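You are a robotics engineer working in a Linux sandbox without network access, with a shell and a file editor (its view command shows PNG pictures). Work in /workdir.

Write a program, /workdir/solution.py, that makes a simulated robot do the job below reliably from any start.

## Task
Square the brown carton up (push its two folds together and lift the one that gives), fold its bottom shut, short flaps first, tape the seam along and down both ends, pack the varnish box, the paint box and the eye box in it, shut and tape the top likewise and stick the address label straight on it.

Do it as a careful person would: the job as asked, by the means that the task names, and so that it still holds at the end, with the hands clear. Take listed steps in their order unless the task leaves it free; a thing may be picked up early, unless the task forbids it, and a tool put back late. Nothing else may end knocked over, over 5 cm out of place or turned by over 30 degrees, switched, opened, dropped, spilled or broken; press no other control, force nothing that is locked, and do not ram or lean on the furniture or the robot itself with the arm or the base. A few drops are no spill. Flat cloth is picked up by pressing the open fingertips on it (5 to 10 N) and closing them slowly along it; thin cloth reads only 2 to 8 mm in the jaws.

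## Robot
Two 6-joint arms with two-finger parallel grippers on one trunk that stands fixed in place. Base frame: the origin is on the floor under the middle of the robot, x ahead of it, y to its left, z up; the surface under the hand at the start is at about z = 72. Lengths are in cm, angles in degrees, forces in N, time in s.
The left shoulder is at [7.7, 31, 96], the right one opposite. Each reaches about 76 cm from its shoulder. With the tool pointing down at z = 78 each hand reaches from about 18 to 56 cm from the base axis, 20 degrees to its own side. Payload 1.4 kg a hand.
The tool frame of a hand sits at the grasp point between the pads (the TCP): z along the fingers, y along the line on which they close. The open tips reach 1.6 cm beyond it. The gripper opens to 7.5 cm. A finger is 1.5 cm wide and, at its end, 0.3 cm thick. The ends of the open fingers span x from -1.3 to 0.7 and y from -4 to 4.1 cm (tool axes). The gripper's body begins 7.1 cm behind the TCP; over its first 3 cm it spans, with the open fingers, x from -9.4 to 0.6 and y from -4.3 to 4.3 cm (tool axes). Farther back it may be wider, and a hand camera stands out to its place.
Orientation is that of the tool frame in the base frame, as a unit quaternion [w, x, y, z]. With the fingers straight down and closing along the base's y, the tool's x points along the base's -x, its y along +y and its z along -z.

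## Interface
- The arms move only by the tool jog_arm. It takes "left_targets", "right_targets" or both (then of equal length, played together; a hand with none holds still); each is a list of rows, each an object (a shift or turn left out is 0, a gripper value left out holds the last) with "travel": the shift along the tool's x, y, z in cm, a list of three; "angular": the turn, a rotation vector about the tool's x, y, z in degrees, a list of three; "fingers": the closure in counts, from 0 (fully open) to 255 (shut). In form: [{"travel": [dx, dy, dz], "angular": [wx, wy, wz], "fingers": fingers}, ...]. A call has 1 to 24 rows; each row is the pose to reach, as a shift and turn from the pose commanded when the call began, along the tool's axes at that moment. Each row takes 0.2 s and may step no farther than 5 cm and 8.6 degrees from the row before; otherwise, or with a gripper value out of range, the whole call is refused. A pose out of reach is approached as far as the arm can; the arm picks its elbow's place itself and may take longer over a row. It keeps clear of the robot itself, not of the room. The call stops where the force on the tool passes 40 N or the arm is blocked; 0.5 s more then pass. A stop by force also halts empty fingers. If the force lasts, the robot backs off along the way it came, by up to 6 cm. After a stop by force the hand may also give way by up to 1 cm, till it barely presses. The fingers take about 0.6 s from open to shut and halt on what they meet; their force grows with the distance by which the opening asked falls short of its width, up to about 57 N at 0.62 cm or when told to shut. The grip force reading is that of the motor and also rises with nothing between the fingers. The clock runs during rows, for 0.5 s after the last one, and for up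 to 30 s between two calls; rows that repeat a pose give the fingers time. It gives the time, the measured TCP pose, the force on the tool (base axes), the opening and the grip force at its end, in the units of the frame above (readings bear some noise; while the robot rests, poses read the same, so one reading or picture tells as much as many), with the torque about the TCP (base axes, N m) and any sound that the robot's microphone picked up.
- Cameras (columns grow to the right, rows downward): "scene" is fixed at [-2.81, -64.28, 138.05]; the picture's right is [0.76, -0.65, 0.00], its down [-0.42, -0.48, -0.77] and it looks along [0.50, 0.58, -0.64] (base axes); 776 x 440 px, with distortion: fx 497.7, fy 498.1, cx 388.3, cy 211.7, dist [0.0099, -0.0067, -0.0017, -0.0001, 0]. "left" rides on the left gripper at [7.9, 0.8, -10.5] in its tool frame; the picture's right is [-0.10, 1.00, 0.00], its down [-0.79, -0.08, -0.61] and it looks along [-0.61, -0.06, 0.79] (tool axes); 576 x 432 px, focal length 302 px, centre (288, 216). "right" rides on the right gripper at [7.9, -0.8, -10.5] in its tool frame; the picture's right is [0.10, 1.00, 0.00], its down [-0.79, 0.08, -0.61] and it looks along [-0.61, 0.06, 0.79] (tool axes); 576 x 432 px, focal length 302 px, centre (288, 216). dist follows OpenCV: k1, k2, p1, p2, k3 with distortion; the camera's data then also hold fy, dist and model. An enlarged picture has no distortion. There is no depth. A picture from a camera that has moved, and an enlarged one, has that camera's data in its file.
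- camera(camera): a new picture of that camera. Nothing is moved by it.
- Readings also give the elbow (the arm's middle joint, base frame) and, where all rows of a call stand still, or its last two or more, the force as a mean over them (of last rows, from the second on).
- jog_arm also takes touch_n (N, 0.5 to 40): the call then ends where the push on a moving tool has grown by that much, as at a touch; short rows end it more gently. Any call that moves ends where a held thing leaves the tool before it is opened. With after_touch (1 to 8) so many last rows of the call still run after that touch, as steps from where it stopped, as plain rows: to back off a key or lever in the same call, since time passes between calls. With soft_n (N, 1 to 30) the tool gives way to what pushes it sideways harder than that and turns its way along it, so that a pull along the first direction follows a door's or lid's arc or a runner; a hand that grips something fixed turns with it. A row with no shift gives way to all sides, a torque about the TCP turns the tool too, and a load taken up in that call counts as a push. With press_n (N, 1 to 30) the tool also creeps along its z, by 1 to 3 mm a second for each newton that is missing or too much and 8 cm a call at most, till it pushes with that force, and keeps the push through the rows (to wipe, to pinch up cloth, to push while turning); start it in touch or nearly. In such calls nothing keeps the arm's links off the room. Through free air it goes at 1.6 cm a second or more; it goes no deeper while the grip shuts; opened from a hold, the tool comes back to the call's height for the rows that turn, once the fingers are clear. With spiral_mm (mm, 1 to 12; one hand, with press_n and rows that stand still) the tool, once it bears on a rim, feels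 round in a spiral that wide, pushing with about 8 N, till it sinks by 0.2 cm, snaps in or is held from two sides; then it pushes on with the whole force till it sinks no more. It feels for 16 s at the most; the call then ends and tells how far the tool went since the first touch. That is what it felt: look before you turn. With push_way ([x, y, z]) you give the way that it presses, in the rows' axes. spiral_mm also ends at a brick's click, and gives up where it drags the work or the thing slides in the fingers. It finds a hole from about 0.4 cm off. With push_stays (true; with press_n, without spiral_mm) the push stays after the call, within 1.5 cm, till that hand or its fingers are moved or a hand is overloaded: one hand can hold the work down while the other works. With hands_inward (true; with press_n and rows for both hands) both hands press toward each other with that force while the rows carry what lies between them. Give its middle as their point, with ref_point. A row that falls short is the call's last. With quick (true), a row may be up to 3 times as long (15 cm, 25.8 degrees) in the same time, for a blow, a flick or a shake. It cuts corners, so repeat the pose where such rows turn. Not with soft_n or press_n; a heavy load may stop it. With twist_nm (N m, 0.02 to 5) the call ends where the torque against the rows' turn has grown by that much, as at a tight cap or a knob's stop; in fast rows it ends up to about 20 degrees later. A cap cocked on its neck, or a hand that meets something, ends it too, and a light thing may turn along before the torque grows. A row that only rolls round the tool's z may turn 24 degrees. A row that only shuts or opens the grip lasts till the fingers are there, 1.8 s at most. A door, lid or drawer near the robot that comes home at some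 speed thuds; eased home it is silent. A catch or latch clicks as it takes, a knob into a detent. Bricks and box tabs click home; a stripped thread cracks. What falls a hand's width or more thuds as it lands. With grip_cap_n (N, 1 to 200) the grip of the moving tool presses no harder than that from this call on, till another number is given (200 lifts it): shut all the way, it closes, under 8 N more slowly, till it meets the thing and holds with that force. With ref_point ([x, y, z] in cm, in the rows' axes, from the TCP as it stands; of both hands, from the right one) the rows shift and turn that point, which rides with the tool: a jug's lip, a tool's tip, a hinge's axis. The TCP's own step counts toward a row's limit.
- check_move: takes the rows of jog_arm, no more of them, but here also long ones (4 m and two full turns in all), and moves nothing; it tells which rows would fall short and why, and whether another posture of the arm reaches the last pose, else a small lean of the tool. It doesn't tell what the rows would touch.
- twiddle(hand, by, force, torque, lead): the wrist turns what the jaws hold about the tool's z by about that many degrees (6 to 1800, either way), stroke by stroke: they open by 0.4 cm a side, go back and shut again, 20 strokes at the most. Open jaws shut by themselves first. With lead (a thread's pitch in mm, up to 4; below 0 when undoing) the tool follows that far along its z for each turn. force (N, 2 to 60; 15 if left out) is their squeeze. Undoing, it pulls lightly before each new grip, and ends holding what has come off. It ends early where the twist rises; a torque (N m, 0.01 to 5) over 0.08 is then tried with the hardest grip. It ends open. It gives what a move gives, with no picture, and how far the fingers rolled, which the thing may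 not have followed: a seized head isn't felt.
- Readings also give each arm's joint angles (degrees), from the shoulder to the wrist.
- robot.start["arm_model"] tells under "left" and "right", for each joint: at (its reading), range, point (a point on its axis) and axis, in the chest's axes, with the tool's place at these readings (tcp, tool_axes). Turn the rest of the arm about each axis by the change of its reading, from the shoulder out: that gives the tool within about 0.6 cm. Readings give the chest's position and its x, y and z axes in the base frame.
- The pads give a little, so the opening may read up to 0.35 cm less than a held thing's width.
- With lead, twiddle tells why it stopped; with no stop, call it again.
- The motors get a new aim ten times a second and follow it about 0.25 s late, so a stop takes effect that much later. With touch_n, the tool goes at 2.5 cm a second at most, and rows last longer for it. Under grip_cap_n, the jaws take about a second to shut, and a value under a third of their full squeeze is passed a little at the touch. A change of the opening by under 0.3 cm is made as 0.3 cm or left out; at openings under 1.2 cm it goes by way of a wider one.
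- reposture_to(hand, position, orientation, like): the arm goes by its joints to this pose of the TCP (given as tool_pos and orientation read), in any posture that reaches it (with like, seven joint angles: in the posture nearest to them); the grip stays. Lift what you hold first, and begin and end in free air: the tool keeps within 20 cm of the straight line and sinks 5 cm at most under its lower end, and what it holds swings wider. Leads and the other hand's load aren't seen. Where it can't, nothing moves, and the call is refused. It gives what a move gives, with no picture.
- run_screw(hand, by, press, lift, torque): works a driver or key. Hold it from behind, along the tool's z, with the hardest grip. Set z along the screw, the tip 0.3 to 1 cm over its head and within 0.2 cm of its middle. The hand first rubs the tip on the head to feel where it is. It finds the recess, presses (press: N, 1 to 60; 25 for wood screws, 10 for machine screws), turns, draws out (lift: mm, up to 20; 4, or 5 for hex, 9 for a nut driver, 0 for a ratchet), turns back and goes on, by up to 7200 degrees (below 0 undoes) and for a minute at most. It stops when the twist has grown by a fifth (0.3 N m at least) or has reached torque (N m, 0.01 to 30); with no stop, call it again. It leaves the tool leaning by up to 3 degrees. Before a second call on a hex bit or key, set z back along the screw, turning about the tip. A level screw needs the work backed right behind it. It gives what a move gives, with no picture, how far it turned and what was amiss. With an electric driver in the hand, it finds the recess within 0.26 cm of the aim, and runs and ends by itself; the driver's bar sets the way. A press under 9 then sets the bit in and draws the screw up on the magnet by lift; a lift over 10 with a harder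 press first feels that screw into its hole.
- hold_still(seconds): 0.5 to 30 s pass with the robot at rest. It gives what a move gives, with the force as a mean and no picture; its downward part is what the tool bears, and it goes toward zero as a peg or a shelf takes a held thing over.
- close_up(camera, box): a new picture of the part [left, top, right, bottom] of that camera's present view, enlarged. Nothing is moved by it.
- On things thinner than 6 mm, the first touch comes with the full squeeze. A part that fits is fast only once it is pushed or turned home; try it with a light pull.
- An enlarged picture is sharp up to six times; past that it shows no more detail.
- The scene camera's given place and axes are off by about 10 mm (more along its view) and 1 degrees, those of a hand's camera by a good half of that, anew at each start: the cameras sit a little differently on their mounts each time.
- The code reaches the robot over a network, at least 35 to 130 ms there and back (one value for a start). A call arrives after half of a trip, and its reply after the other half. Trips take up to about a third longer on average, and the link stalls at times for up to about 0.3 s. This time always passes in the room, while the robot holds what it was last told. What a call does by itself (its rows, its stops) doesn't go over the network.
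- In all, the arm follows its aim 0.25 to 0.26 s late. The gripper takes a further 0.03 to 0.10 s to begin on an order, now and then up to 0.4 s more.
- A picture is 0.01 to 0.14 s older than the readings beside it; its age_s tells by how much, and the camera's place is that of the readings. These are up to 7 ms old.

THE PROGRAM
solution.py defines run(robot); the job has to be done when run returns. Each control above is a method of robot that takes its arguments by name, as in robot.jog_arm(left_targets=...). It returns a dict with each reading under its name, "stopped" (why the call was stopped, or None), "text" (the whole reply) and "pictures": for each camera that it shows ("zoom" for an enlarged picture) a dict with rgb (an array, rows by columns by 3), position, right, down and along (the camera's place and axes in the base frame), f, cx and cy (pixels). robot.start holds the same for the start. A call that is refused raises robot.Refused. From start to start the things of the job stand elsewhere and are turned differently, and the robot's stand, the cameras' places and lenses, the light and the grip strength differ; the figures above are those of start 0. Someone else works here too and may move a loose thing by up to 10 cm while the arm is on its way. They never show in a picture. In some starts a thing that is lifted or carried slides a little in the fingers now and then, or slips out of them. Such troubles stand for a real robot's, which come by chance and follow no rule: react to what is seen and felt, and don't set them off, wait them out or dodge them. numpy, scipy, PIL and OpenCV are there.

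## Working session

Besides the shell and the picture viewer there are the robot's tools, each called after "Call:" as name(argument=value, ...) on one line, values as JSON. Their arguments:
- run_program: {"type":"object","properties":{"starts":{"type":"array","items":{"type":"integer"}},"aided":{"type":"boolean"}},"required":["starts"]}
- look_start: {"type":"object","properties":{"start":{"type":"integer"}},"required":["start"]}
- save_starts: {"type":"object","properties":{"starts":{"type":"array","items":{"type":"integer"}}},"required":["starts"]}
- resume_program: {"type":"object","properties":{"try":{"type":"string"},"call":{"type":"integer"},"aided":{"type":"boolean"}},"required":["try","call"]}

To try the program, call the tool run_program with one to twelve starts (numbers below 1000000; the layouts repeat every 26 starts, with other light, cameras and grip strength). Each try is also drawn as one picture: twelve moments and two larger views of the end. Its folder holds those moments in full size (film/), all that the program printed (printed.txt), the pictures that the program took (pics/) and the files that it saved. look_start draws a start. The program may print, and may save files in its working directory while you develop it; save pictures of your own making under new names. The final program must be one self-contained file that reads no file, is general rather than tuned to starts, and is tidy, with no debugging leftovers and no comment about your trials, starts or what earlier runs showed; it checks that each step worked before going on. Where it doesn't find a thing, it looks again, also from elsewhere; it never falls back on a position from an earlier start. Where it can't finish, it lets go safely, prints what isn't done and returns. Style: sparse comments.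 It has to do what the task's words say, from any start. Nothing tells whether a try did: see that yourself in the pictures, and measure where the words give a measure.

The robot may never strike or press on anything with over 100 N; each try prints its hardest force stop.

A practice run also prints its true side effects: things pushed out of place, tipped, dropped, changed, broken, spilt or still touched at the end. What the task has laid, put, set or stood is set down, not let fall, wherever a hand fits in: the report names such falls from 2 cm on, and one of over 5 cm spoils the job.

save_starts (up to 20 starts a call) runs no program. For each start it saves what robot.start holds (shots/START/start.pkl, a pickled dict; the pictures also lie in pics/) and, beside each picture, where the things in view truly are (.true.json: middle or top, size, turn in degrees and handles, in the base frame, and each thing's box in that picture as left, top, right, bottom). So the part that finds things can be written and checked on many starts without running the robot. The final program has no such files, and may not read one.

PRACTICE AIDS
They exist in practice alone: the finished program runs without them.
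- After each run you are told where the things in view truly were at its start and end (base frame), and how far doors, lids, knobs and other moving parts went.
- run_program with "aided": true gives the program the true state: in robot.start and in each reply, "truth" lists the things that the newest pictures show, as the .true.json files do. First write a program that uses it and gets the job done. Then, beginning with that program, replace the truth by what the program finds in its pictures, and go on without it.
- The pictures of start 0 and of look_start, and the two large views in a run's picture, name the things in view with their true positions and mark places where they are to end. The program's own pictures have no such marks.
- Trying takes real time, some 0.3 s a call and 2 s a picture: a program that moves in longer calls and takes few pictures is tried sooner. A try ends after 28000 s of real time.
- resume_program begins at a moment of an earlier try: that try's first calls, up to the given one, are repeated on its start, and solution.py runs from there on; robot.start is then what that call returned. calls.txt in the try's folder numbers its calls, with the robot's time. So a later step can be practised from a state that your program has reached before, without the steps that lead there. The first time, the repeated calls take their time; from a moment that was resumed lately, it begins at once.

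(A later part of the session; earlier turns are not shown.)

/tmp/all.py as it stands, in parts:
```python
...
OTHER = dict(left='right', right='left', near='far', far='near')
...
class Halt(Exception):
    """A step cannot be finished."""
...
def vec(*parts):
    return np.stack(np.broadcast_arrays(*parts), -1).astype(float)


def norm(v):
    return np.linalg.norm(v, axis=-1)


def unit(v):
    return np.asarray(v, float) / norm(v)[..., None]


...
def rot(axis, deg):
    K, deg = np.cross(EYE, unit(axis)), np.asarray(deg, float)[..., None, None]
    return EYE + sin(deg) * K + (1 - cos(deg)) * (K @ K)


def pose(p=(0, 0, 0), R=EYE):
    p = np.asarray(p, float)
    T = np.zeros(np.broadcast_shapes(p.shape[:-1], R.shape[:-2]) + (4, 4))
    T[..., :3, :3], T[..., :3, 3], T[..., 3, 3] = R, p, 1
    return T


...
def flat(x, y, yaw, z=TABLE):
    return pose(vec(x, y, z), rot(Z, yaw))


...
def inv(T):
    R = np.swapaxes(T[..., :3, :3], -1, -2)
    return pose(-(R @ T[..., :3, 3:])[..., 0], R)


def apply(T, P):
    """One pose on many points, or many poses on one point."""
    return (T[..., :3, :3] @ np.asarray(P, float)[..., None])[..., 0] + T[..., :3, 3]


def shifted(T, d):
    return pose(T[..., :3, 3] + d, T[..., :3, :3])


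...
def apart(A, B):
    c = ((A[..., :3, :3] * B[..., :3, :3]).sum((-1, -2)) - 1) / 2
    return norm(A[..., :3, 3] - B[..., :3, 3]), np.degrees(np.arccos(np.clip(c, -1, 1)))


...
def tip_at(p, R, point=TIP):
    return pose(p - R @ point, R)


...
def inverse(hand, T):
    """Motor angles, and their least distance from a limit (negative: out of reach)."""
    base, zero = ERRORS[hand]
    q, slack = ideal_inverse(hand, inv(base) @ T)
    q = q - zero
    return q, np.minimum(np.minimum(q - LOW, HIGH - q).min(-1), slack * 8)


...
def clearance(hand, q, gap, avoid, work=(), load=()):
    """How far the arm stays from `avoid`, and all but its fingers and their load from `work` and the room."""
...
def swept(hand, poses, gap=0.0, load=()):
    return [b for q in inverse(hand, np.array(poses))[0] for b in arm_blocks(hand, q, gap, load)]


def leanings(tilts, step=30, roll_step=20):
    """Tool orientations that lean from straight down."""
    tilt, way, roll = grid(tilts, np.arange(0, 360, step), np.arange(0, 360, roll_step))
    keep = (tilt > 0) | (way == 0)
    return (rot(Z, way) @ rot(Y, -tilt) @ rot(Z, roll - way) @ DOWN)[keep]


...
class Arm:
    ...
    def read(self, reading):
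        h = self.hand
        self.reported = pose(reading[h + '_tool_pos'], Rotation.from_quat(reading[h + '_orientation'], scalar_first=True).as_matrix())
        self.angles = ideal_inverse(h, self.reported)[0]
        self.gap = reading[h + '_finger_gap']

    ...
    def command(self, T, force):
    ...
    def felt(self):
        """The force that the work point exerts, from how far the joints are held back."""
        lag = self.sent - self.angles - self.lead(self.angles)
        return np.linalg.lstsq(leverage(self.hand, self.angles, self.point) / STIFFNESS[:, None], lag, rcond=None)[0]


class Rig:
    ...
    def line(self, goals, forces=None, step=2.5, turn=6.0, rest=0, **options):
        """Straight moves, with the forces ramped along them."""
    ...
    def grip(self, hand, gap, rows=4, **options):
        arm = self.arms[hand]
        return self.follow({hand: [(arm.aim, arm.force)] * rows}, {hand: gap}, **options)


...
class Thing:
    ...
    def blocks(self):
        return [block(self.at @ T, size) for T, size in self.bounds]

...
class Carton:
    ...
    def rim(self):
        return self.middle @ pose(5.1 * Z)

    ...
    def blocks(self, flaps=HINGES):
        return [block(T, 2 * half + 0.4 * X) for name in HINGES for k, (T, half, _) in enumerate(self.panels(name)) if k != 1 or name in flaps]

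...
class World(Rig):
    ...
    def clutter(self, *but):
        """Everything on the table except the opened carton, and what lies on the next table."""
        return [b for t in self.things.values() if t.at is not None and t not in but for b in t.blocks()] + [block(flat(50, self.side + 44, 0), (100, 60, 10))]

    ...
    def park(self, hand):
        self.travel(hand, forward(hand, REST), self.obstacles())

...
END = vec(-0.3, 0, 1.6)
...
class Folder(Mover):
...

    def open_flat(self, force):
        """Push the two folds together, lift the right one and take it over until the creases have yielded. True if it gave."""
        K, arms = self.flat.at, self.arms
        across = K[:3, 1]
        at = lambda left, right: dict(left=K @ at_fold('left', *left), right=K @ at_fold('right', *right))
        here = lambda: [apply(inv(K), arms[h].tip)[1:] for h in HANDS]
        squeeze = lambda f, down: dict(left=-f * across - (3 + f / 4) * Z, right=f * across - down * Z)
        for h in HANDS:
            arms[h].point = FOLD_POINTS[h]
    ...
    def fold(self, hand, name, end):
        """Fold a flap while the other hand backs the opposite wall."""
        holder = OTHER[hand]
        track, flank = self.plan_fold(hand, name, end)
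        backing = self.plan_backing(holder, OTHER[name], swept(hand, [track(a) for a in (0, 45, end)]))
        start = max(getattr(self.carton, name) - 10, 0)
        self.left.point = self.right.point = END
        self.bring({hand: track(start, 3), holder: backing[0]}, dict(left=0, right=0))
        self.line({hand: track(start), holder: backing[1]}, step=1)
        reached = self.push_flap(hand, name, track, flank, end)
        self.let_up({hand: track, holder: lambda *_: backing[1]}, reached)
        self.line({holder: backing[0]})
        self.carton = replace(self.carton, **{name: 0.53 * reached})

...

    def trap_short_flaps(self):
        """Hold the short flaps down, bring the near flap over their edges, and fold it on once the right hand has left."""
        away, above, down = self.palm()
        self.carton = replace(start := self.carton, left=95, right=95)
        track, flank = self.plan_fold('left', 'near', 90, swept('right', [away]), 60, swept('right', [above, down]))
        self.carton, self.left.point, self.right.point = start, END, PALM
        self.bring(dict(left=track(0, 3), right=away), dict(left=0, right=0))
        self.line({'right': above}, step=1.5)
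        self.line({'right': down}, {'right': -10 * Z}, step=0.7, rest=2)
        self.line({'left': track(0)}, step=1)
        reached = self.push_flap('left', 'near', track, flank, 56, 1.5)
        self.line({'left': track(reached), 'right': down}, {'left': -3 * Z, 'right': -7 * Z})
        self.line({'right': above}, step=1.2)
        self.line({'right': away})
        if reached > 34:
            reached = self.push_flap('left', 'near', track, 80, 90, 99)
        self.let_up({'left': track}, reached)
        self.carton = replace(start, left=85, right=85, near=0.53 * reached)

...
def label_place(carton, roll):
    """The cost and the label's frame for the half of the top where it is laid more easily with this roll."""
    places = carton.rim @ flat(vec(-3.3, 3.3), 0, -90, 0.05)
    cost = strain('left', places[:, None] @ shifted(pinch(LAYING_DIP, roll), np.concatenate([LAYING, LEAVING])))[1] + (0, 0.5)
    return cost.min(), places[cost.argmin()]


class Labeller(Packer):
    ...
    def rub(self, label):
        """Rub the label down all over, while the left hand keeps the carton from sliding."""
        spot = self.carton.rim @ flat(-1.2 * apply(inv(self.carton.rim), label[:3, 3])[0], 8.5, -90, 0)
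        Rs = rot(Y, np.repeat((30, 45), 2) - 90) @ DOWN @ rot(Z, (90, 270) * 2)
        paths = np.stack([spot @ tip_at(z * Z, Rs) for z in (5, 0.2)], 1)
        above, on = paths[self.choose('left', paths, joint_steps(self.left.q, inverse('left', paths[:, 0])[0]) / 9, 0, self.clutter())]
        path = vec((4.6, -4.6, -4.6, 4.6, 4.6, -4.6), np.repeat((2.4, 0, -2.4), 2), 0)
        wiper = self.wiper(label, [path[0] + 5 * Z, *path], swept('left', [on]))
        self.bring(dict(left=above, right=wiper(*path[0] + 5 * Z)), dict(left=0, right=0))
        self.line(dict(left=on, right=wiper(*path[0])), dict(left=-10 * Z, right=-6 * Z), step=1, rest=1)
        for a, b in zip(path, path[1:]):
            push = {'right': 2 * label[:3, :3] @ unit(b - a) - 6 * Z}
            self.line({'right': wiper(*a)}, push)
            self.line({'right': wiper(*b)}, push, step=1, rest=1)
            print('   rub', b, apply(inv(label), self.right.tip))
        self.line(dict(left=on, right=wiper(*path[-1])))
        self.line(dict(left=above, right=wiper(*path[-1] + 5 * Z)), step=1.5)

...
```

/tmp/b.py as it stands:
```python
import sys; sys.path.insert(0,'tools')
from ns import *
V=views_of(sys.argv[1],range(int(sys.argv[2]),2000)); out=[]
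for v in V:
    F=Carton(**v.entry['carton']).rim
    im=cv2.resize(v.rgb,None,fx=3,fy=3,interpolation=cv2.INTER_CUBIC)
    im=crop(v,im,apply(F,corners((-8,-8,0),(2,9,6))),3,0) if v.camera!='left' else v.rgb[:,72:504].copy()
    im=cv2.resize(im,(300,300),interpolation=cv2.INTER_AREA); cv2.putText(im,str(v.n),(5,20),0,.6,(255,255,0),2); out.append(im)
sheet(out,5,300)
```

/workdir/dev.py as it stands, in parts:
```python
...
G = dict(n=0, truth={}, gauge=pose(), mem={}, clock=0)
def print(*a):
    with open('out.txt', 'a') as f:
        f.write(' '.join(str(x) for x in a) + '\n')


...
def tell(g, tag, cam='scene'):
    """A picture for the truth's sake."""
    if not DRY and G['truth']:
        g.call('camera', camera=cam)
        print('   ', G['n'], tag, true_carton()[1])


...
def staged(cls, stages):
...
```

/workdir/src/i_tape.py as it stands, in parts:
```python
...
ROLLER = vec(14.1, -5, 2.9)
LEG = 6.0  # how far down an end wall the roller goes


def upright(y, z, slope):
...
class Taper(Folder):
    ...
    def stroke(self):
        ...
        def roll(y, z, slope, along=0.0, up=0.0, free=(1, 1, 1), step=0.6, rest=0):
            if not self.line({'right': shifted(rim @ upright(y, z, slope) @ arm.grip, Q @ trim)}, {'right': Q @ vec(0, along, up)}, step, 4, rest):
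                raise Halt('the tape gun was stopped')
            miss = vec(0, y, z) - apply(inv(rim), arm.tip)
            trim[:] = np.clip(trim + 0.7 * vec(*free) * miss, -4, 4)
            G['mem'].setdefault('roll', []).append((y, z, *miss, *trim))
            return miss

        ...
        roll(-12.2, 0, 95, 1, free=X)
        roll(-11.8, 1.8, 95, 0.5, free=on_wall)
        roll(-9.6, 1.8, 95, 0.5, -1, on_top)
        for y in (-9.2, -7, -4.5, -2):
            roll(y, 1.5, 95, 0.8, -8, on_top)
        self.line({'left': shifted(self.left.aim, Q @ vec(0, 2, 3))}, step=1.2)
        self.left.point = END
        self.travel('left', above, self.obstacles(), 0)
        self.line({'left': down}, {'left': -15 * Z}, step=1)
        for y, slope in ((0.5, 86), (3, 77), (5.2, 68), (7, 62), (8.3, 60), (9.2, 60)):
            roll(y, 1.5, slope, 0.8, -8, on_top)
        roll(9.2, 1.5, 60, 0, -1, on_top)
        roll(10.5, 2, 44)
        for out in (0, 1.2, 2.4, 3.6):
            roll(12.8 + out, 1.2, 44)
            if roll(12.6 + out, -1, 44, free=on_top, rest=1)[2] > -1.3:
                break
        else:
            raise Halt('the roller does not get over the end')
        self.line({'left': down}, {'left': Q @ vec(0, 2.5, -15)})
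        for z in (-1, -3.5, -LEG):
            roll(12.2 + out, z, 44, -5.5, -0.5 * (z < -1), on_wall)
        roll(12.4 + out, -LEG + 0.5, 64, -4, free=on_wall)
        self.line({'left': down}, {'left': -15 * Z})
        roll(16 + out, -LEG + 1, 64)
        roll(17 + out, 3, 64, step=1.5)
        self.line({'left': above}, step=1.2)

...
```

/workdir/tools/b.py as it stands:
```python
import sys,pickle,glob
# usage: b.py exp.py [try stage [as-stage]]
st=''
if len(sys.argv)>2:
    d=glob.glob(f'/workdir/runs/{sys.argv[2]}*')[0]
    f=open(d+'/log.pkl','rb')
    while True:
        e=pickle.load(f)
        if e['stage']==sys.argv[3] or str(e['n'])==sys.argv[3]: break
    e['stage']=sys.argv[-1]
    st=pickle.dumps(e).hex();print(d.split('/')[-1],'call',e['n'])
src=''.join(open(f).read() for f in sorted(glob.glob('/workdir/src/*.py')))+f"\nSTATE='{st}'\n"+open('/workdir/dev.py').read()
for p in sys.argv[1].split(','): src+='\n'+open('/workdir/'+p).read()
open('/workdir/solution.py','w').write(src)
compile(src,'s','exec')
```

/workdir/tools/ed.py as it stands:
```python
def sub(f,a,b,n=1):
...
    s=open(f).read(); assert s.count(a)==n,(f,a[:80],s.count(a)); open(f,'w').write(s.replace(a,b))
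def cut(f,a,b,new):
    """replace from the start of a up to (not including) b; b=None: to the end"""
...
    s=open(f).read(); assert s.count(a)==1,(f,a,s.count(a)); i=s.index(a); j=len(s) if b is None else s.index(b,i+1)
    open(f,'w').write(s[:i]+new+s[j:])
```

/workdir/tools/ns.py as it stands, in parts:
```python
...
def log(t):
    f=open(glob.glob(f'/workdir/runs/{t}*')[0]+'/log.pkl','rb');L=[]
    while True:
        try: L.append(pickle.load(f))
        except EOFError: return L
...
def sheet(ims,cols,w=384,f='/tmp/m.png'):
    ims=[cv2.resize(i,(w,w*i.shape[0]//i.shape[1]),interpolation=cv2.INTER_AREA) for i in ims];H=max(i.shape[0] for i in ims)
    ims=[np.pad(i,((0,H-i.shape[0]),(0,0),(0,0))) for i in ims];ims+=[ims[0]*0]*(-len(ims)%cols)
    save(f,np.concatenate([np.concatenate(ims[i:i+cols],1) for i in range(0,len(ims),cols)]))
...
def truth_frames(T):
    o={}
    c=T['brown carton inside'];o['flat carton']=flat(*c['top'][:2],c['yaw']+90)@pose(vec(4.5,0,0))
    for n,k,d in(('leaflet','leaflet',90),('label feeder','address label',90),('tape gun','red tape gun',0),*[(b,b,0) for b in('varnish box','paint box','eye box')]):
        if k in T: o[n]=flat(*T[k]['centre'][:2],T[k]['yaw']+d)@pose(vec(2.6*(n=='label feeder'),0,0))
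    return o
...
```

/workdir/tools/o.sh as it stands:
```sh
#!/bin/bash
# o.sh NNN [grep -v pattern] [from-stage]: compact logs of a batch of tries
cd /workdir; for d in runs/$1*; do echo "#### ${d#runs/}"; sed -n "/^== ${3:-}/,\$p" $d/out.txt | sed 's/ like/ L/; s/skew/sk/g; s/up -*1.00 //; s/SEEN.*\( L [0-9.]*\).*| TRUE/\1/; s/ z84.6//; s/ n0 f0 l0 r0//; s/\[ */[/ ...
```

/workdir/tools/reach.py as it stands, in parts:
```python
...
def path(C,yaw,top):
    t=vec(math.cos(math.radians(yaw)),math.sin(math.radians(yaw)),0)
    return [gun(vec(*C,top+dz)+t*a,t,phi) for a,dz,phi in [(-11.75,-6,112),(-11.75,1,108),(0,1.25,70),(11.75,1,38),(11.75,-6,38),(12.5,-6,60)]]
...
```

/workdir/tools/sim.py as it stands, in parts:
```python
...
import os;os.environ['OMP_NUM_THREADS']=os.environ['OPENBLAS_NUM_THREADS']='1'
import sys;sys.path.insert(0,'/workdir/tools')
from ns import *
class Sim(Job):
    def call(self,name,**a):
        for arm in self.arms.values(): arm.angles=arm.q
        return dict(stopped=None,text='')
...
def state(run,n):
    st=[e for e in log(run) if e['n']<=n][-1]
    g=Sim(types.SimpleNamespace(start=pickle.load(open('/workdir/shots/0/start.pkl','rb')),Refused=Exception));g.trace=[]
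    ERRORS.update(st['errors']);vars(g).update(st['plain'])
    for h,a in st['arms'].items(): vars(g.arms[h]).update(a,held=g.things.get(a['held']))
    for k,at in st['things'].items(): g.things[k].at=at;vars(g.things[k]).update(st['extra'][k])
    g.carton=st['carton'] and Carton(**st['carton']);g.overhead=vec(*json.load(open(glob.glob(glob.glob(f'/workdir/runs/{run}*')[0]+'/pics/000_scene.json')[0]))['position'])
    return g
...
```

```bash
cd /workdir; d=$(ls -d runs/08* | tail -1); cat $d/out.txt
```

```text
== x call 651 t 1188.3
692 > release right [ 55.6 -54.6]
dip 26 roll 140 score 0 [ 0.69  0.58 -0.44]
   9 [-6.46 -4.09  0.33] -11.3 lifted 2.0 
   12 [-6.5  -4.03  0.25] -14.3 lifted 1.83 
   15 [-6.48 -4.05  0.19] -17.0 lifted 1.84 
   18 [-6.44 -4.17  0.15] -19.8 lifted 1.76 
   22 [-6.54 -3.86  0.  ] -23.5 lifted 1.73 
dip 26 roll 90 score 0 [-0.    0.9  -0.44]
   9 [-5.5  -7.09 -0.11] -5.8 lifted 2.61 
   12 [-5.62 -6.86 -0.23] -9.2 lifted 2.52 
   15 [-5.69 -6.71 -0.34] -13.5 lifted 2.58 
   18 [-5.97 -6.41 -0.89] -16.1 lifted 2.47 
   22 [-5.95 -6.27 -1.05] -19.7 lifted 2.34 
dip 26 roll 40 score 0 [-0.69 -0.58 -0.44]
   9 [-5.6  -7.12  0.45] -9.7 lifted 2.96 
   12 [-5.85 -7.11  0.34] -13.1 lifted 3.01 
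   15 [-6.05 -6.97 -0.05] -15.7 lifted 2.94 
   18 [-6.35 -6.89 -0.37] -18.6 lifted 2.95 
   22 [-6.59 -6.59 -0.52] -25.7 lifted 2.88 
dip 26 roll 0 score 0 [-0.9   0.   -0.44]
   9 [-4.94 -6.71  0.56] -8.3 lifted 2.96 
   12 [-5.05 -6.71  0.41] -10.3 lifted 3.17 
   15 [-5.03 -6.63  0.21] -11.7 lifted 3.0 
   18 [-5.27 -6.36 -0.24] -14.6 lifted 2.73 
   22 [-5.45 -6.43 -0.38] -18.6 lifted 2.93 
dip 45 roll 140 score 0 [ 0.54  0.45 -0.71]
   9 [-6.16 -4.58  0.14] -12.7 lifted 3.18 
   12 [-6.59 -4.81  0.02] -17.6 lifted 3.18 
   15 [-6.86 -4.7  -0.26] -21.1 lifted 2.9 
   18 [-6.86 -4.65 -0.45] -22.8 lifted 2.8 
   22 [-7.1  -4.37 -0.66] -27.7 lifted 2.83 
dip 45 roll 90 score 0 [-0.   -0.71 -0.71]
   9 [-6.51 -6.81 -0.03] -13.2 lifted 3.22 
   12 [-6.52 -6.46 -0.21] -17.4 lifted 3.01 
   15 [-6.9  -6.08 -0.64] -21.2 lifted 2.95 
   18 [-7.17 -5.98 -0.72] -25.7 lifted 2.82 
   22 [-7.34 -5.77 -0.98] -29.7 lifted 2.89 
dip 45 roll 40 score 0 [-0.54 -0.45 -0.71]
   9 [-6.87 -6.43  0.19] -19.1 lifted 2.91 
   12 [-6.98 -6.4  -0.21] -18.9 lifted 2.77 
   15 [-7.1  -6.24 -0.35] -22.2 lifted 2.77 
   18 [-7.33 -6.12 -0.54] -25.1 lifted 2.91 
   22 [-7.61 -5.81 -0.81] -29.9 lifted 2.72 
dip 45 roll 180 score 0 [ 0.71 -0.   -0.71]
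   9 [-6.35 -6.93  0.16] -10.9 lifted 2.95 
   12 [-6.57 -7.54  0.07] -14.3 lifted 3.02 
   15 [-6.7  -7.38  0.02] -17.7 lifted 3.02 
   18 [-6.86 -7.28 -0.11] -20.7 lifted 3.02 
   22 [-7.   -7.1  -0.52] -23.8 lifted 3.03 
dip 65 roll 140 score 0 [ 0.32  0.27 -0.91]
   9 [-7.04 -4.58 -0.  ] -14.2 lifted 2.99 
   12 [-7.18 -4.55 -0.07] -17.3 lifted 2.95 
   15 [-7.33 -4.52 -0.15] -20.7 lifted 2.69 
   18 [-7.63 -4.23 -0.68] -21.7 lifted 2.77 
   22 [-7.64 -4.23 -0.76] -25.4 lifted 2.72 
dip 65 roll 90 score 0 [-0.   -0.42 -0.91]
   9 [-6.94 -6.16 -0.04] -13.0 lifted 3.12 
   12 [-6.84 -6.01 -0.1 ] -16.0 lifted 2.97 
   15 [-6.82 -5.85 -0.15] -19.0 lifted 2.96 
   18 [-7.3  -5.62 -0.57] -21.0 lifted 3.13 
   22 [-7.26 -5.35 -0.8 ] -24.4 lifted 2.87 
dip 65 roll 0 score 0 [-0.42  0.   -0.91]
   9 [-6.75 -6.32  0.24] -12.5 lifted 2.78 
   12 [-6.7  -6.39  0.22] -15.1 lifted 2.95 
   15 [-6.81 -6.27  0.16] -18.2 lifted 2.99 
   18 [-7.03 -6.09 -0.02] -20.9 lifted 2.97 
   22 [-7.35 -5.84 -0.48] -23.2 lifted 2.88 
    889 end (46.6 -18.9 z77.2) yaw 42.1 skew -0.4 up 1.00 Bl=90 Tb=90 Tf=90 Tl=90
== end call 889 t 1634.4
```

```bash
cd /workdir
cat tools/ed.py; PYTHONPATH=tools python3 - <<'EOF'
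from ed import *
cut('i',"        self.line({'left': down}, {'left': -15 * Z}, step=1)","        roll(12.4 + out, -LEG + 0.5","""        self.line({'left': down}, {'left': -STEADYING * Z}, step=1)
        for y, slope in ((0.5, 86), (3, 77), (5.2, 68), (7, 62), (8.3, 60), (9.2, 60)):
            roll(y, 1.5, slope, 0.8, -8, on_top)
        roll(9.2, 1.5, 60, 0, -1, on_top)
        for depth in (-1.2, -2.3, -3.2):
            roll(10.5, 2, 44)
            for out in (0, 1.2, 2.4, 3.6):
                roll(12.8 + out, 1.2, 44)
                if roll(12.6 + out, depth, 44, free=on_top, rest=1)[2] > -1.3:
                    break
            else:
                raise Halt('the roller does not get over the end')
            before = trim.copy()
            self.line({'left': down}, {'left': Q @ vec(0, 3, -STEADYING)})
            if all(roll(12.2 + out, z, 44, -push, -0.5 * (z < depth), on_wall)[1] < 3 for z, push in ((depth, 2.5), (depth, 5.5), (-3.7, 5.5), (-LEG, 5.5))):
                break
            trim[:] = before
            self.line({'left': down}, {'left': -STEADYING * Z})
        else:
            raise Halt('the roller does not stay on the end')
""")
sub('i',"""        self.line({'left': down}, {'left': -15 * Z})
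        roll(16""","""        self.line({'left': down}, {'left': -STEADYING * Z})
        roll(16""")
sub('i',"LEG = 6.0  # how far down an end wall the roller goes\n","LEG = 6.0  # how far down an end wall the roller goes\nSTEADYING = 11  # N; a fingertip that presses much harder digs into the card\n")
sub('k',"flat(vec(-3.3, 3.3), 0, -90, 0.05)","flat(vec(-3, 3), 0, -90, 0.05)")
sub('k',"dict(left=-10 * Z, right=-6 * Z)","dict(left=-9 * Z, right=-6 * Z)")
cut('h',"        holder = OTHER[hand]\n        track, flank = self.plan_fold(hand, name, end)","        start = max(","""        holder, avoid = OTHER[hand], []
        for _ in range(3):
            track, flank = self.plan_fold(hand, name, end, avoid)
            sweep = swept(hand, [track(a) for a in (0, 45, end)])
            backing = self.plan_backing(holder, OTHER[name], sweep)
            if clearance(holder, inverse(holder, backing)[0], 0, sweep).min() > 1:
                break
            avoid = swept(holder, backing)
""")
EOF
sed -n 100,135p src/i_tape.py
cat > /tmp/a.py <<'EOF'
import sys;sys.path.insert(0,'/workdir/tools')
from sim import *
import ns
rng=np.random.default_rng(0)
class S(Sim):
    def bring(self,*a): raise StopIteration
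    def plan_backing(self,hand,name,sweep):
        b=super().plan_backing(hand,name,sweep);self.cl.append(clearance(hand,inverse(hand,b)[0],0,sweep).min().round(1));return b
    def plan_fold(self,*a):
        t,f=super().plan_fold(*a);self.cl.append('f%.0f'%f);return t,f
for s,n in((95,597),(79,300),(85,640),(96,255),(81,599)):
    g=state(f'079_start{s}',n);g.__class__=S;c0=replace(g.carton,near=40,far=0,left=86,right=86)
    if s!=95: c0=replace(c0,**g.fold_place)
    for k in range(7):
        d=rng.uniform(-1,1,3)*(2.5,2.5,7)*(k>0);g.carton=replace(c0,x=c0.x+d[0],y=c0.y+d[1],yaw=c0.yaw+d[2]);g.cl=[]
        try: g.fold('right','far',90)
        except StopIteration: pass
        except Halt as e: g.cl.append('HALT')
        print(s,c0.lower,'%.1f %.1f %.1f'%(g.carton.x,g.carton.y,g.carton.yaw),*g.cl)
EOF
python3 /tmp/a.py
```

```text
def sub(f,a,b,n=1):
    f=f if '/' in f or f=='dev.py' else __import__('glob').glob('/workdir/src/'+f[0]+'_*')[0]
    s=open(f).read(); assert s.count(a)==n,(f,a[:80],s.count(a)); open(f,'w').write(s.replace(a,b))
def cut(f,a,b,new):
    """replace from the start of a up to (not including) b; b=None: to the end"""
    f=f if '/' in f or f=='dev.py' else __import__('glob').glob('/workdir/src/'+f[0]+'_*')[0]
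    s=open(f).read(); assert s.count(a)==1,(f,a,s.count(a)); i=s.index(a); j=len(s) if b is None else s.index(b,i+1)
    open(f,'w').write(s[:i]+new+s[j:])
        roll(-12.2, -LEG, 95, 5.5, free=on_wall, rest=1)
        for z in (-LEG, -3.3, -0.8):
            roll(-12.2, z, 95, 5.5, 0.5, on_wall)
        roll(-12.2, 0, 95, 1, free=X)
        roll(-11.8, 1.8, 95, 0.5, free=on_wall)
        roll(-9.6, 1.8, 95, 0.5, -1, on_top)
        for y in (-9.2, -7, -4.5, -2):
            roll(y, 1.5, 95, 0.8, -8, on_top)
        self.line({'left': shifted(self.left.aim, Q @ vec(0, 2, 3))}, step=1.2)
        self.left.point = END
        self.travel('left', above, self.obstacles(), 0)
        self.line({'left': down}, {'left': -STEADYING * Z}, step=1)
        for y, slope in ((0.5, 86), (3, 77), (5.2, 68), (7, 62), (8.3, 60), (9.2, 60)):
            roll(y, 1.5, slope, 0.8, -8, on_top)
        roll(9.2, 1.5, 60, 0, -1, on_top)
        for depth in (-1.2, -2.3, -3.2):
            roll(10.5, 2, 44)
            for out in (0, 1.2, 2.4, 3.6):
                roll(12.8 + out, 1.2, 44)
                if roll(12.6 + out, depth, 44, free=on_top, rest=1)[2] > -1.3:
                    break
            else:
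                raise Halt('the roller does not get over the end')
            before = trim.copy()
            self.line({'left': down}, {'left': Q @ vec(0, 3, -STEADYING)})
            if all(roll(12.2 + out, z, 44, -push, -0.5 * (z < depth), on_wall)[1] < 3 for z, push in ((depth, 2.5), (depth, 5.5), (-3.7, 5.5), (-LEG, 5.5))):
                break
            trim[:] = before
            self.line({'left': down}, {'left': -STEADYING * Z})
        else:
            raise Halt('the roller does not stay on the end')
        roll(12.4 + out, -LEG + 0.5, 64, -4, free=on_wall)
        self.line({'left': down}, {'left': -STEADYING * Z})
        roll(16 + out, -LEG + 1, 64)
        roll(17 + out, 3, 64, step=1.5)
        self.line({'left': above}, step=1.2)
95 90 38.3 -16.2 1.7 f44 -1.6 f44 1.4
95 90 35.8 -14.6 7.5 f42 -1.7 f41 1.4
95 90 38.8 -15.1 2.3 f44 3.5
95 90 40.4 -14.6 -5.2 f51 3.5
95 90 40.0 -18.5 5.0 f41 -1.1 f46 5.3
95 90 36.6 -14.4 2.3 f41 -0.8 f44 2.5
95 90 37.2 -16.6 -4.9 f42 3.3
79 0.0 39.5 -12.0 -3.0 f43 5.4
79 0.0 40.1 -12.6 4.0 f41 1.4
79 0.0 41.9 -11.1 -0.9 f45 2.2
79 0.0 40.4 -12.6 -8.1 f49 5.4
79 0.0 40.6 -11.9 -5.7 f51 2.1
79 0.0 39.4 -10.1 3.1 f41 1.4
79 0.0 38.8 -11.6 -5.5 f51 3.8
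85 90 42.0 -13.0 0.0 f43 2.5
85 90 44.0 -14.4 1.7 f44 1.7
85 90 39.9 -11.3 4.0 f41 1.4
85 90 40.7 -11.1 -6.2 f50 1.8
85 90 41.2 -14.7 -0.7 f45 3.7
85 90 43.5 -14.3 -6.3 f50 2.2
85 90 41.5 -14.5 -5.7 f51 3.9
96 0.0 39.5 -15.0 0.0 f43 5.4
96 0.0 38.0 -12.8 -1.9 f44 4.2
96 0.0 37.5 -14.4 6.0 f42 1.3
96 0.0 39.2 -12.7 -0.0 f43 5.4
96 0.0 39.1 -14.4 6.9 f42 1.3
96 0.0 41.7 -15.2 3.6 f41 2.2
96 0.0 39.5 -14.9 4.0 f41 1.8
81 90 39.5 -16.0 -3.0 f43 1.8
81 90 41.7 -17.9 0.2 f43 2.5
81 90 41.6 -13.7 -9.8 f48 4.7
81 90 41.3 -13.6 3.4 f41 0.3 f45 1.8
81 90 37.7 -13.6 2.5 f44 4.1
81 90 41.1 -16.1 -6.7 f50 1.9
81 90 41.0 -13.9 -6.3 f50 2.9
```

```bash
cd /workdir && cat > tools/moved.py <<'EOF'
import sys;sys.path.insert(0,'/workdir/tools')
from ns import *
import re
for d in sorted(glob.glob('/workdir/runs/%s*'%sys.argv[1])):
    last={};out=open(d+'/out.txt').read();acts=[(int(n),t) for n,t in re.findall(r'^(\d+) > (.*)',out,re.M)]
    for e in log(d.split('/')[-1]):
        for t in e['r'].get('truth') or []:
            if t['name'] not in ('red tape gun','varnish box','paint box','eye box','label feeder','leaflet','brown carton'): continue
            p=vec(*t['centre'])
            if t['name'] in last:
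                n0,p0=last[t['name']]
                between=[a for n,a in acts if n0-6<=n<e['n']]
                key=t['name'].replace('red ','')
                mine=any(key in a for n,a in acts if n0-6<=n<e['n']-6) or (key=='brown carton' or p[2]>74.5 and 'box' in key) and any(a.split()[0] in('carry','slide','open_flat','fold','trap_short_flaps') for a in between)
                if norm(p-p0)>1.5 and not mine and p[2]<80 and p0[2]<80: print(d[-11:],t['name'],n0,e['n'],(p-p0).round(1),[a[:22] for a in between][-3:])
            last[t['name']]=e['n'],p
EOF
python3 tools/moved.py 07[89] | head -40
```

```text
078_start54 paint box 652 659 [1.5 0.4 0. ] []
078_start55 paint box 143 161 [-5.4  2.2  0. ] ['fold right right 110']
079_start81 brown carton 651 701 [ 1.6 18.3  0.1] ['release right [ 55.6 -']
079_start81 eye box 651 701 [ 8.5 13.3  0. ] ['release right [ 55.6 -']
079_start85 paint box 663 672 [ 5.2 -7.7  0. ] ['carry (46.5 -19.0) yaw']
079_start85 brown carton 688 743 [ 1.1 19.9  0. ] ['release right [ 55.9 -']
079_start85 paint box 673 757 [ 6.5 15.6 -0.1] ['pick right tape gun', 'release right [ 55.9 -', 'carry (42.0 -13.0) yaw']
079_start85 brown carton 758 768 [ -3.3 -19.1   0. ] []
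079_start85 paint box 758 768 [-11.  -10.4   0. ] []
079_start89 brown carton 804 813 [-3.9 -0.7  0. ] []
079_start89 brown carton 1740 1749 [-3.9 -0.9  0. ] []
079_start89 brown carton 1851 1860 [-3.8 -0.9  0. ] []
079_start96 varnish box 490 492 [-5.8 -0.6  0. ] ['pick left varnish box']
079_start96 varnish box 498 511 [ -2.2 -21.1   0. ] ['release left [28.5 18.', 'pick right varnish box']
079_start96 paint box 809 818 [ 0.3 -6.6  0. ] ['carry (39.5 -21.0) yaw']
```

```bash
cd /workdir && cat > /tmp/a.py <<'EOF'
import sys;sys.path.insert(0,'/workdir/tools')
from ns import *
for e in log('081_start81'):
    if e['cam']=='left':
        a=e['arms']['left'];print(e['n'],'angles',a['angles'].round(1),'q',a['q'].round(1),'sent',a['sent'].round(1),'gap',a['gap'],e['r'].get('left_joint angles'),e['r'].get('left_contact_force'))
EOF
python3 /tmp/a.py; tools/o.sh 079_start85 zzz seal2 | sed -n '16,32p'; grep roll runs/079_start85/out.txt; sed -n '689,696p' runs/081_start81/calls.txt
```

```text
691 angles [29.6 69.  52.8 21.  30.9 23.4] q [31.  63.9 58.3 17.1 32.5 -5.4] sent [31.1 69.9 61.4 23.4 42.8 -7.4] gap 0.0 None None
695 angles [27.9 80.8 20.2 33.6 34.1 22.3] q [27.9 80.8 20.2 33.6 34.1 22.3] sent [27.8 79.7 19.4 34.1 34.1 22.2] gap 0.0 None None
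699 angles [21.2 74.8 31.1 39.8 42.8 19. ] q [21.6 70.2 29.2 37.3 39.7 20.1] sent [21.4 69.1 28.3 37.8 40.1 19.8] gap 0.0 None None
703 angles [15.4 62.2 40.5 42.2 50.4 16.9] q [15.3 59.6 38.1 40.9 45.3 17.9] sent [15.1 58.6 38.6 41.4 45.7 17.5] gap 0.0 None None
707 angles [ 7.1 45.6 55.5 46.7 59.6 14.1] q [ 5.9 43.8 51.6 46.4 53.7 14.5] sent [ 5.6 42.8 52.  46.9 54.  14.2] gap 0.0 None None
713 angles [-34.6 -24.9 110.1  69.8  90.3   0.7] q [-35. -25. 110.  70.  90.  -0.] sent [-35.3 -24.6 110.4  69.5  89.6  -0.4] gap 0.0 None None
722 angles [-34.9 -24.8 110.2  69.7  90.2   0.5] q [-35. -25. 110.  70.  90.  -0.] sent [-35.3 -24.6 110.4  69.5  89.6  -0.4] gap 0.0 None None
674 L 0.85 (46.5 -19.0 z77.2) yaw 42.2 sk -0.4 Bf=90 Br=90 Tb=39 Tf=44 Tl=87 Tr=86
675 > pick right tape gun
679 seen tape gun True [96.88 0.47] err 0.3 -0.0 yaw 0.2
688 seen tape gun True [182.79 0.66] err 1.5 -1.7 yaw -1.1
688 L 0.91 (46.5 -19.0 z77.2) yaw 42.2 sk -0.4 Tb=39 Tf=44 Tl=87 Tr=86
 roll -14,-6:-0.8/0.4/-0.7 -12,2:0.2/-0.8/0.1 -10,2:0.1/-0.8/0.4 -7,2:0.1/0.9/0.4 0,2:0.2/-0.8/0.4 13,1:0.0/0.0/-0.2 13,-1:0.1/0.0/0.1 12,-1:0.4/0.7/-0.1 12,-4:0.1/0.6/0.0 12,-6:-0.0/0.6/-0.
733 > release right [55.9 -54. ]
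745 L 0.43 (49.8 -0.9 z77.2) yaw 64.6 sk -0.4 Bb=90 Tb=90 Tf=90 Tl=90 Tr=90
745 L 0.63 (49.8 -0.9 z77.2) yaw 64.6 sk -0.4 Bb=90 Tb=90 Tf=90 Tl=90 Tr=90
751 L 0.71 (49.8 -0.9 z77.2) yaw 64.6 sk -0.4 Bb=90 Tb=90 Tf=90 Tl=90 Tr=90
751 > carry (42.0 -13.0) yaw 0.0 sk 0.0 n90 f90 l90 r90
 score 18 ['right'] ['f', 'carry'] 3 [2.1 3.1 3.1 3.1 3.1 1.9 2.1 1.9]
758 L 0.77 (49.8 -0.9 z77.2) yaw 64.6 sk -0.4 Bb=90 Bf=90 Br=90 Tb=90 Tf=90 Tl=90 Tr=90
770 L 0.68 (42.2 -12.8 z77.2) yaw -2.0 sk -0.4 Tb=90 Tf=90 Tl=90 Tr=90
776 bare []
== label call 776 t 1434.1
779 seen label feeder True [399.76 0.67] err -0.0 -0.3 yaw -0.8
  roll -10,2:0.3/-0.8/0.5 -7,2:-0.1/1.1/0.5 13,1:-0.1/0.2/-0.0 13,-1:0.1/0.1/-0.1 12,-1:0.4/0.6/-0.2 12,-4:0.0/0.6/-0.2 12,-6:0.0/0.5/0.0 12,-6:-1.5/0.3/-0.8 16,-5:0.3/-0.1/0.4 17,3:-0.1/-0.1/0.4 trim [-0.8  0.2 -0.7]
  roll -14,-6:-0.8/0.4/-0.7 -12,2:0.2/-0.8/0.1 -10,2:0.1/-0.8/0.4 -7,2:0.1/0.9/0.4 0,2:0.2/-0.8/0.4 13,1:0.0/0.0/-0.2 13,-1:0.1/0.0/0.1 12,-1:0.4/0.7/-0.1 12,-4:0.1/0.6/0.0 12,-6:-0.0/0.6/-0.0 12,-6:-1.7/0.4/-0.8 16,-5:-0.1/-0.2/0.4 17,3:0.3/0.1/0.4 trim [-0.8  0.1 -0.8]
689 1254.8 s jog_arm
690 1256.7 s jog_arm
691 1257.0 s camera
692 1257.1 s camera
693 1257.2 s camera
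694 1259.0 s jog_arm
695 1259.1 s camera
696 1259.2 s camera
```

```bash
cd /workdir && cat > exp/drag4.py <<'EOF'
def step(g):
    g.left.read(g.robot.start); g.right.read(g.robot.start); G['n'] = 690
    g.carton = g.carton.closed; rim = g.carton.rim; Q = rim[:3, :3]
    L = g.left; L.point = END
    cand = tip_at(apply(rim, vec(5.6, 4, 0.3)), leanings(np.arange(16, 73, 8), 20, 30), END) if 0 else np.array([tip_at(apply(rim, vec(5.6, 4, 0.3)), R, END) for R in leanings(np.arange(16, 73, 8), 20, 30)])
    down = cand[apart(cand, L.at)[1].argmin()]
    print('off', apart(down, L.at), down[2, :3])
    L.q = inverse('left', down)[0]; L.drag = np.zeros(6); L.sent = L.command(down, -15 * Z)
    def pics(tag):
        print(tag, apply(inv(rim), L.tip), apply(inv(rim), apply(L.aim, END)), L.felt(), L.gap, G.get('last', {}).get('left_gripper_force'))
        g.call('close_up', camera='left', box=[216, 130, 360, 238]) if 0 else g.call('camera', camera='left')
        tell(g, tag)
    pics('down')
    g.line({'left': down}, {'left': -3 * Z}, rest=2); pics('light')
    g.line({'left': shifted(down, 1.5 * Z)}, step=0.7, rest=2); pics('up1.5')
    g.line({'left': shifted(down, 3.7 * Z)}, step=1.2, rest=2); pics('up3.7')
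    g.grip('left', 1.5); pics('opened')
    g.line({'left': shifted(down, 3.7 * Z) @ pose(-4 * Z)}, step=1.2, rest=2); pics('back')
    g.park('left'); pics('parked')
run = staged(Job, [('x', step)])
EOF
python3 tools/b.py exp/drag4.py 079_start81 651 x
```

```text
079_start81 call 651
```

Call:
resume_program(try="079_start81", call=690, aided=true)

```text
start 81: the program ran to its end; ended at 1271 s after 20 calls; force stops 0; side effects: order gun is still touched; picture: runs/084_start81/film.png
truly, at the start (base frame, cm): brown carton middle [43.1, -11.7, 72.2], turned -78.0 degrees; varnish box middle [52.0, 23.8, 74.1], turned -13.0 degrees; brown carton inside top [38.8, -12.6, 79.8], turned -78.0 degrees; paint box middle [53.9, 9.9, 73.6], turned -84.0 degrees; eye box middle [62.4, 6.1, 73.4], turned -154.0 degrees; address label middle [64.3, 18.5, 79.5], turned -91.0 degrees; brown carton left bottom flap middle [34.2, -10.5, 72.8], turned to 0.0 degrees (shut 90.0, open 0.0); brown carton front bottom flap middle [34.4, -13.5, 72.2], turned to 0.0 degrees (shut 90.0, open 0.0); brown carton left wall middle [42.5, -8.8, 72.8], turned to 2.0 degrees (shut 90.0, open 0.0); brown carton back bottom flap middle [37.5, -28.2, 73.1], turned to 0.0 degrees (shut 90.0, open 0.0); brown carton back wall middle [46.2, -26.4, 73.1], turned to 178.0 degrees (shut 90.0, open 0.0); brown carton left top flap middle [50.8, -7.0, 72.8], turned to 0.0 degrees (shut 90.0, open 0.0); gift tray middle [30.3, 65.0, 73.7], turned -90.0 degrees; brown carton front top flap middle [51.8, -9.9, 72.2], turned to 0.0 degrees (shut 90.0, open 0.0); brown carton back top flap middle [54.9, -24.5, 73.1], turned to 0.0 degrees (shut 90.0, open 0.0); folded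 yellow t-shirt middle [51.5, 64.5, 75.0], turned -89.0 degrees
truly, at the end (base frame, cm): brown carton middle [53.0, 13.2, 77.2], turned -20.0 degrees; address label middle [64.3, 18.5, 79.5], turned -91.0 degrees; red tape gun middle [34.1, -4.8, 100.1], turned -44.0 degrees; brown carton left top flap middle [43.9, 8.4, 81.9], turned to 89.9 degrees (shut 90.0, open 0.0); brown carton back top flap middle [49.0, 2.4, 82.3], turned to 90.2 degrees (shut 90.0, open 0.0); brown carton left wall middle [40.3, 9.7, 77.2], turned to 89.7 degrees (shut 90.0, open 0.0); brown carton back wall middle [47.7, -1.2, 77.2], turned to 90.3 degrees (shut 90.0, open 0.0); brown carton front top flap middle [51.7, 9.6, 82.3], turned to 90.3 degrees (shut 90.0, open 0.0); brown carton right top flap middle [56.8, 3.6, 81.9], turned to 89.9 degrees (shut 90.0, open 0.0); gift tray middle [30.3, 65.0, 73.7], turned -90.0 degrees
truly, parts that move: brown carton left bottom flap turns from 90 (shut) to 0 (open) degrees: 0 at the start, 0 to 89.7 on the way, 89.7 at the end; brown carton front bottom flap turns from 90 (shut) to 0 (open) degrees: 0 at the start, 0 to 0 on the way, 0 at the end; brown carton left wall turns from 90 (shut) to 0 (open) degrees: 2 at the start, 2 to 89.7 on the way, 89.7 at the end; brown carton back bottom flap turns from 90 (shut) to 0 (open) degrees: 0 at the start, 0 to 0 on the way, 0 at the end; brown carton back wall turns from 90 (shut) to 0 (open) degrees: 178 at the start, 90.3 to 178 on the way, 90.3 at the end; brown carton left top flap turns from 90 (shut) to 0 (open) degrees: 0 at the start, 0 to 90 on the way, 89.9 at the end; brown carton front top flap turns from 90 (shut) to 0 (open) degrees: 0 at the start, 0 to 90.3 on the way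, 90.3 at the end; brown carton back top flap turns from 90 (shut) to 0 (open) degrees: 0 at the start, 0 to 90.3 on the way, 90.2 at the end
```

```bash
cd /workdir; d=$(ls -d runs/08* | tail -1); cat $d/out.txt; cat > /tmp/a.py <<EOF
import sys;sys.path.insert(0,'/workdir/tools')
from ns import *
fs=sorted(glob.glob('/workdir/$d/pics/*_left.png'))[-7:-1]
sheet([cv2.resize(cv2.imread(f)[100:280,170:410,::-1],(400,300),interpolation=cv2.INTER_CUBIC) for f in fs],3,400)
EOF
python3 /tmp/a.py
```

```text
== x call 651 t 1188.3
off (np.float64(0.863461795225439), np.float64(2.766437084508873)) [-0.31 -0.84 -0.44]
down [ 5.47  4.7  -0.23] [5.6 4.  0.3] [  0.54  -0.64 -15.26] 0.0 None
    692 down (46.5 -18.9 z77.2) yaw 42.0 skew -0.3 up 1.00 Bl=90 Tb=90 Tf=90 Tl=90
light [5.45 4.68 0.3 ] [5.6 4.  0.3] [ 0.56 -0.45 -4.52] 0.0 37.9
    695 light (46.5 -18.9 z77.2) yaw 42.2 skew -0.3 up 1.00 Bl=90 Tb=90 Tf=90 Tl=90
up1.5 [5.63 4.58 0.7 ] [5.6 4.  1.8] [ 0.54  0.26 -0.09] 0.0 37.8
    698 up1.5 (46.6 -18.9 z77.2) yaw 41.9 skew -0.3 up 1.00 Tb=90 Tf=90 Tl=90
up3.7 [5.69 4.91 1.04] [5.6 4.  4. ] [0.48 1.73 1.99] 0.0 38.0
    701 up3.7 (46.3 -18.5 z77.4) yaw 42.0 skew -0.3 up 1.00 Tb=90 Tf=90 Tl=90
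opened [5.71 4.7  1.64] [5.6 4.  4. ] [0.62 0.98 1.46] 1.5 0.5
    704 opened (46.8 -18.4 z77.2) yaw 41.6 skew -0.3 up 1.00 Tb=90 Tf=90 Tl=90
back [8.59 7.26 2.26] [8.41 6.24 5.75] [0.14 1.81 3.57] 1.52 1.0
    707 back (47.0 -14.6 z77.7) yaw 42.1 skew -0.3 up 1.00 Tb=90 Tf=90 Tl=90
parked [23.   60.97 19.95] [22.77 60.81 20.54] [-1.18 -1.26  5.03] 1.5 0.0
    710 parked (49.9 6.2 z77.2) yaw 70.5 skew -0.3 up 1.00 Tb=90 Tf=90 Tl=90 Tr=90
== end call 710 t 1270.8
```

View /tmp/m.png

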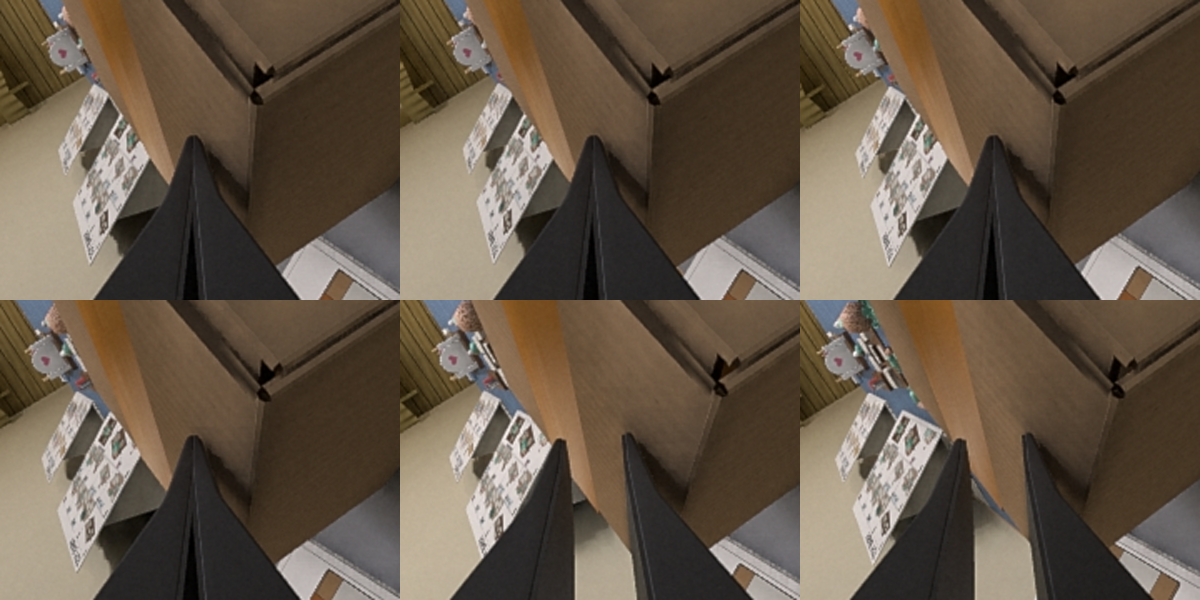

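```bash
cd /workdir && python3 - <<'EOF'
s=open('exp/drag4.py').read()
i=s.index("    g.line({'left': down}, {'left': -3 * Z}");j=s.index("run = staged")
s=s[:i]+"""    def about(R): return tip_at(apply(down, END), R, END)
    D = down[:3, :3]; level = unit(np.cross(Z, D[:, 2]))
    for tag, R in (('roll+30', D @ rot(Z, 30)), ('roll-30', D @ rot(Z, -30)), ('steep', rot(level, 25) @ D), ('roll+70', D @ rot(Z, 70)), ('roll-70', D @ rot(Z, -70))):
        T = about(R)
        print(tag, R[2], inverse('left', T)[1], clearance('left', inverse('left', T)[0], 0, g.clutter(), g.carton.blocks()))
        g.line({'left': T}, {'left': -3 * Z}, rest=2)
        g.line({'left': shifted(T, 3.2 * Z)}, step=1.2, rest=2); pics(tag)
        if apply(inv(rim), L.tip)[2] > 2.5: break
        g.line({'left': down}, {'left': -3 * Z})
    g.park('left'); pics('parked')
"""+s[j:]
open('exp/drag5.py','w').write(s)
EOF
python3 tools/b.py exp/drag5.py 079_start81 651 x
```

```text
079_start81 call 651
```

Call:
resume_program(try="079_start81", call=690, aided=true)

```text
start 81: the program ran to its end; ended at 1269 s after 12 calls; force stops 0; side effects: order carton front top is still touched; order gun is still touched; picture: runs/085_start81/film.png
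truly, at the start (base frame, cm): brown carton middle [43.1, -11.7, 72.2], turned -78.0 degrees; varnish box middle [52.0, 23.8, 74.1], turned -13.0 degrees; brown carton inside top [38.8, -12.6, 79.8], turned -78.0 degrees; paint box middle [53.9, 9.9, 73.6], turned -84.0 degrees; eye box middle [62.4, 6.1, 73.4], turned -154.0 degrees; address label middle [64.3, 18.5, 79.5], turned -91.0 degrees; brown carton left bottom flap middle [34.2, -10.5, 72.8], turned to 0.0 degrees (shut 90.0, open 0.0); brown carton front bottom flap middle [34.4, -13.5, 72.2], turned to 0.0 degrees (shut 90.0, open 0.0); brown carton left wall middle [42.5, -8.8, 72.8], turned to 2.0 degrees (shut 90.0, open 0.0); brown carton back bottom flap middle [37.5, -28.2, 73.1], turned to 0.0 degrees (shut 90.0, open 0.0); brown carton back wall middle [46.2, -26.4, 73.1], turned to 178.0 degrees (shut 90.0, open 0.0); brown carton left top flap middle [50.8, -7.0, 72.8], turned to 0.0 degrees (shut 90.0, open 0.0); gift tray middle [30.3, 65.0, 73.7], turned -90.0 degrees; brown carton front top flap middle [51.8, -9.9, 72.2], turned to 0.0 degrees (shut 90.0, open 0.0); brown carton back top flap middle [54.9, -24.5, 73.1], turned to 0.0 degrees (shut 90.0, open 0.0); folded yellow t-shirt middle [51.5, 64.5, 75.0], turned -89.0 degrees
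truly, at the end (base frame, cm): brown carton middle [52.3, -13.9, 77.2], turned -49.0 degrees; varnish box middle [50.5, -16.5, 74.9], turned 128.0 degrees; address label middle [64.3, 18.5, 79.5], turned -91.0 degrees; brown carton front top flap middle [49.4, -16.5, 82.3], turned to 90.3 degrees (shut 90.0, open 0.0); brown carton left top flap middle [42.0, -13.9, 81.9], turned to 90.0 degrees (shut 90.0, open 0.0); red tape gun middle [34.1, -4.8, 100.1], turned -44.0 degrees; brown carton left wall middle [39.4, -11.0, 77.2], turned to 89.7 degrees (shut 90.0, open 0.0); brown carton back top flap middle [43.6, -21.6, 82.3], turned to 90.3 degrees (shut 90.0, open 0.0); leaflet middle [79.2, -17.0, 85.3], turned -90.0 degrees; label feeder middle [66.9, 18.4, 75.7], turned -91.0 degrees
truly, parts that move: brown carton left bottom flap turns from 90 (shut) to 0 (open) degrees: 0 at the start, 0 to 89.7 on the way, 89.7 at the end; brown carton front bottom flap turns from 90 (shut) to 0 (open) degrees: 0 at the start, 0 to 0 on the way, 0 at the end; brown carton left wall turns from 90 (shut) to 0 (open) degrees: 2 at the start, 2 to 89.7 on the way, 89.7 at the end; brown carton back bottom flap turns from 90 (shut) to 0 (open) degrees: 0 at the start, 0 to 0 on the way, 0 at the end; brown carton back wall turns from 90 (shut) to 0 (open) degrees: 178 at the start, 90.3 to 178 on the way, 90.3 at the end; brown carton left top flap turns from 90 (shut) to 0 (open) degrees: 0 at the start, 0 to 90 on the way, 90 at the end; brown carton front top flap turns from 90 (shut) to 0 (open) degrees: 0 at the start, 0 to 90.3 on the way, 90.3 at the end; brown carton back top flap turns from 90 (shut) to 0 (open) degrees: 0 at the start, 0 to 90.3 on the way, 90.3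 at the end
```

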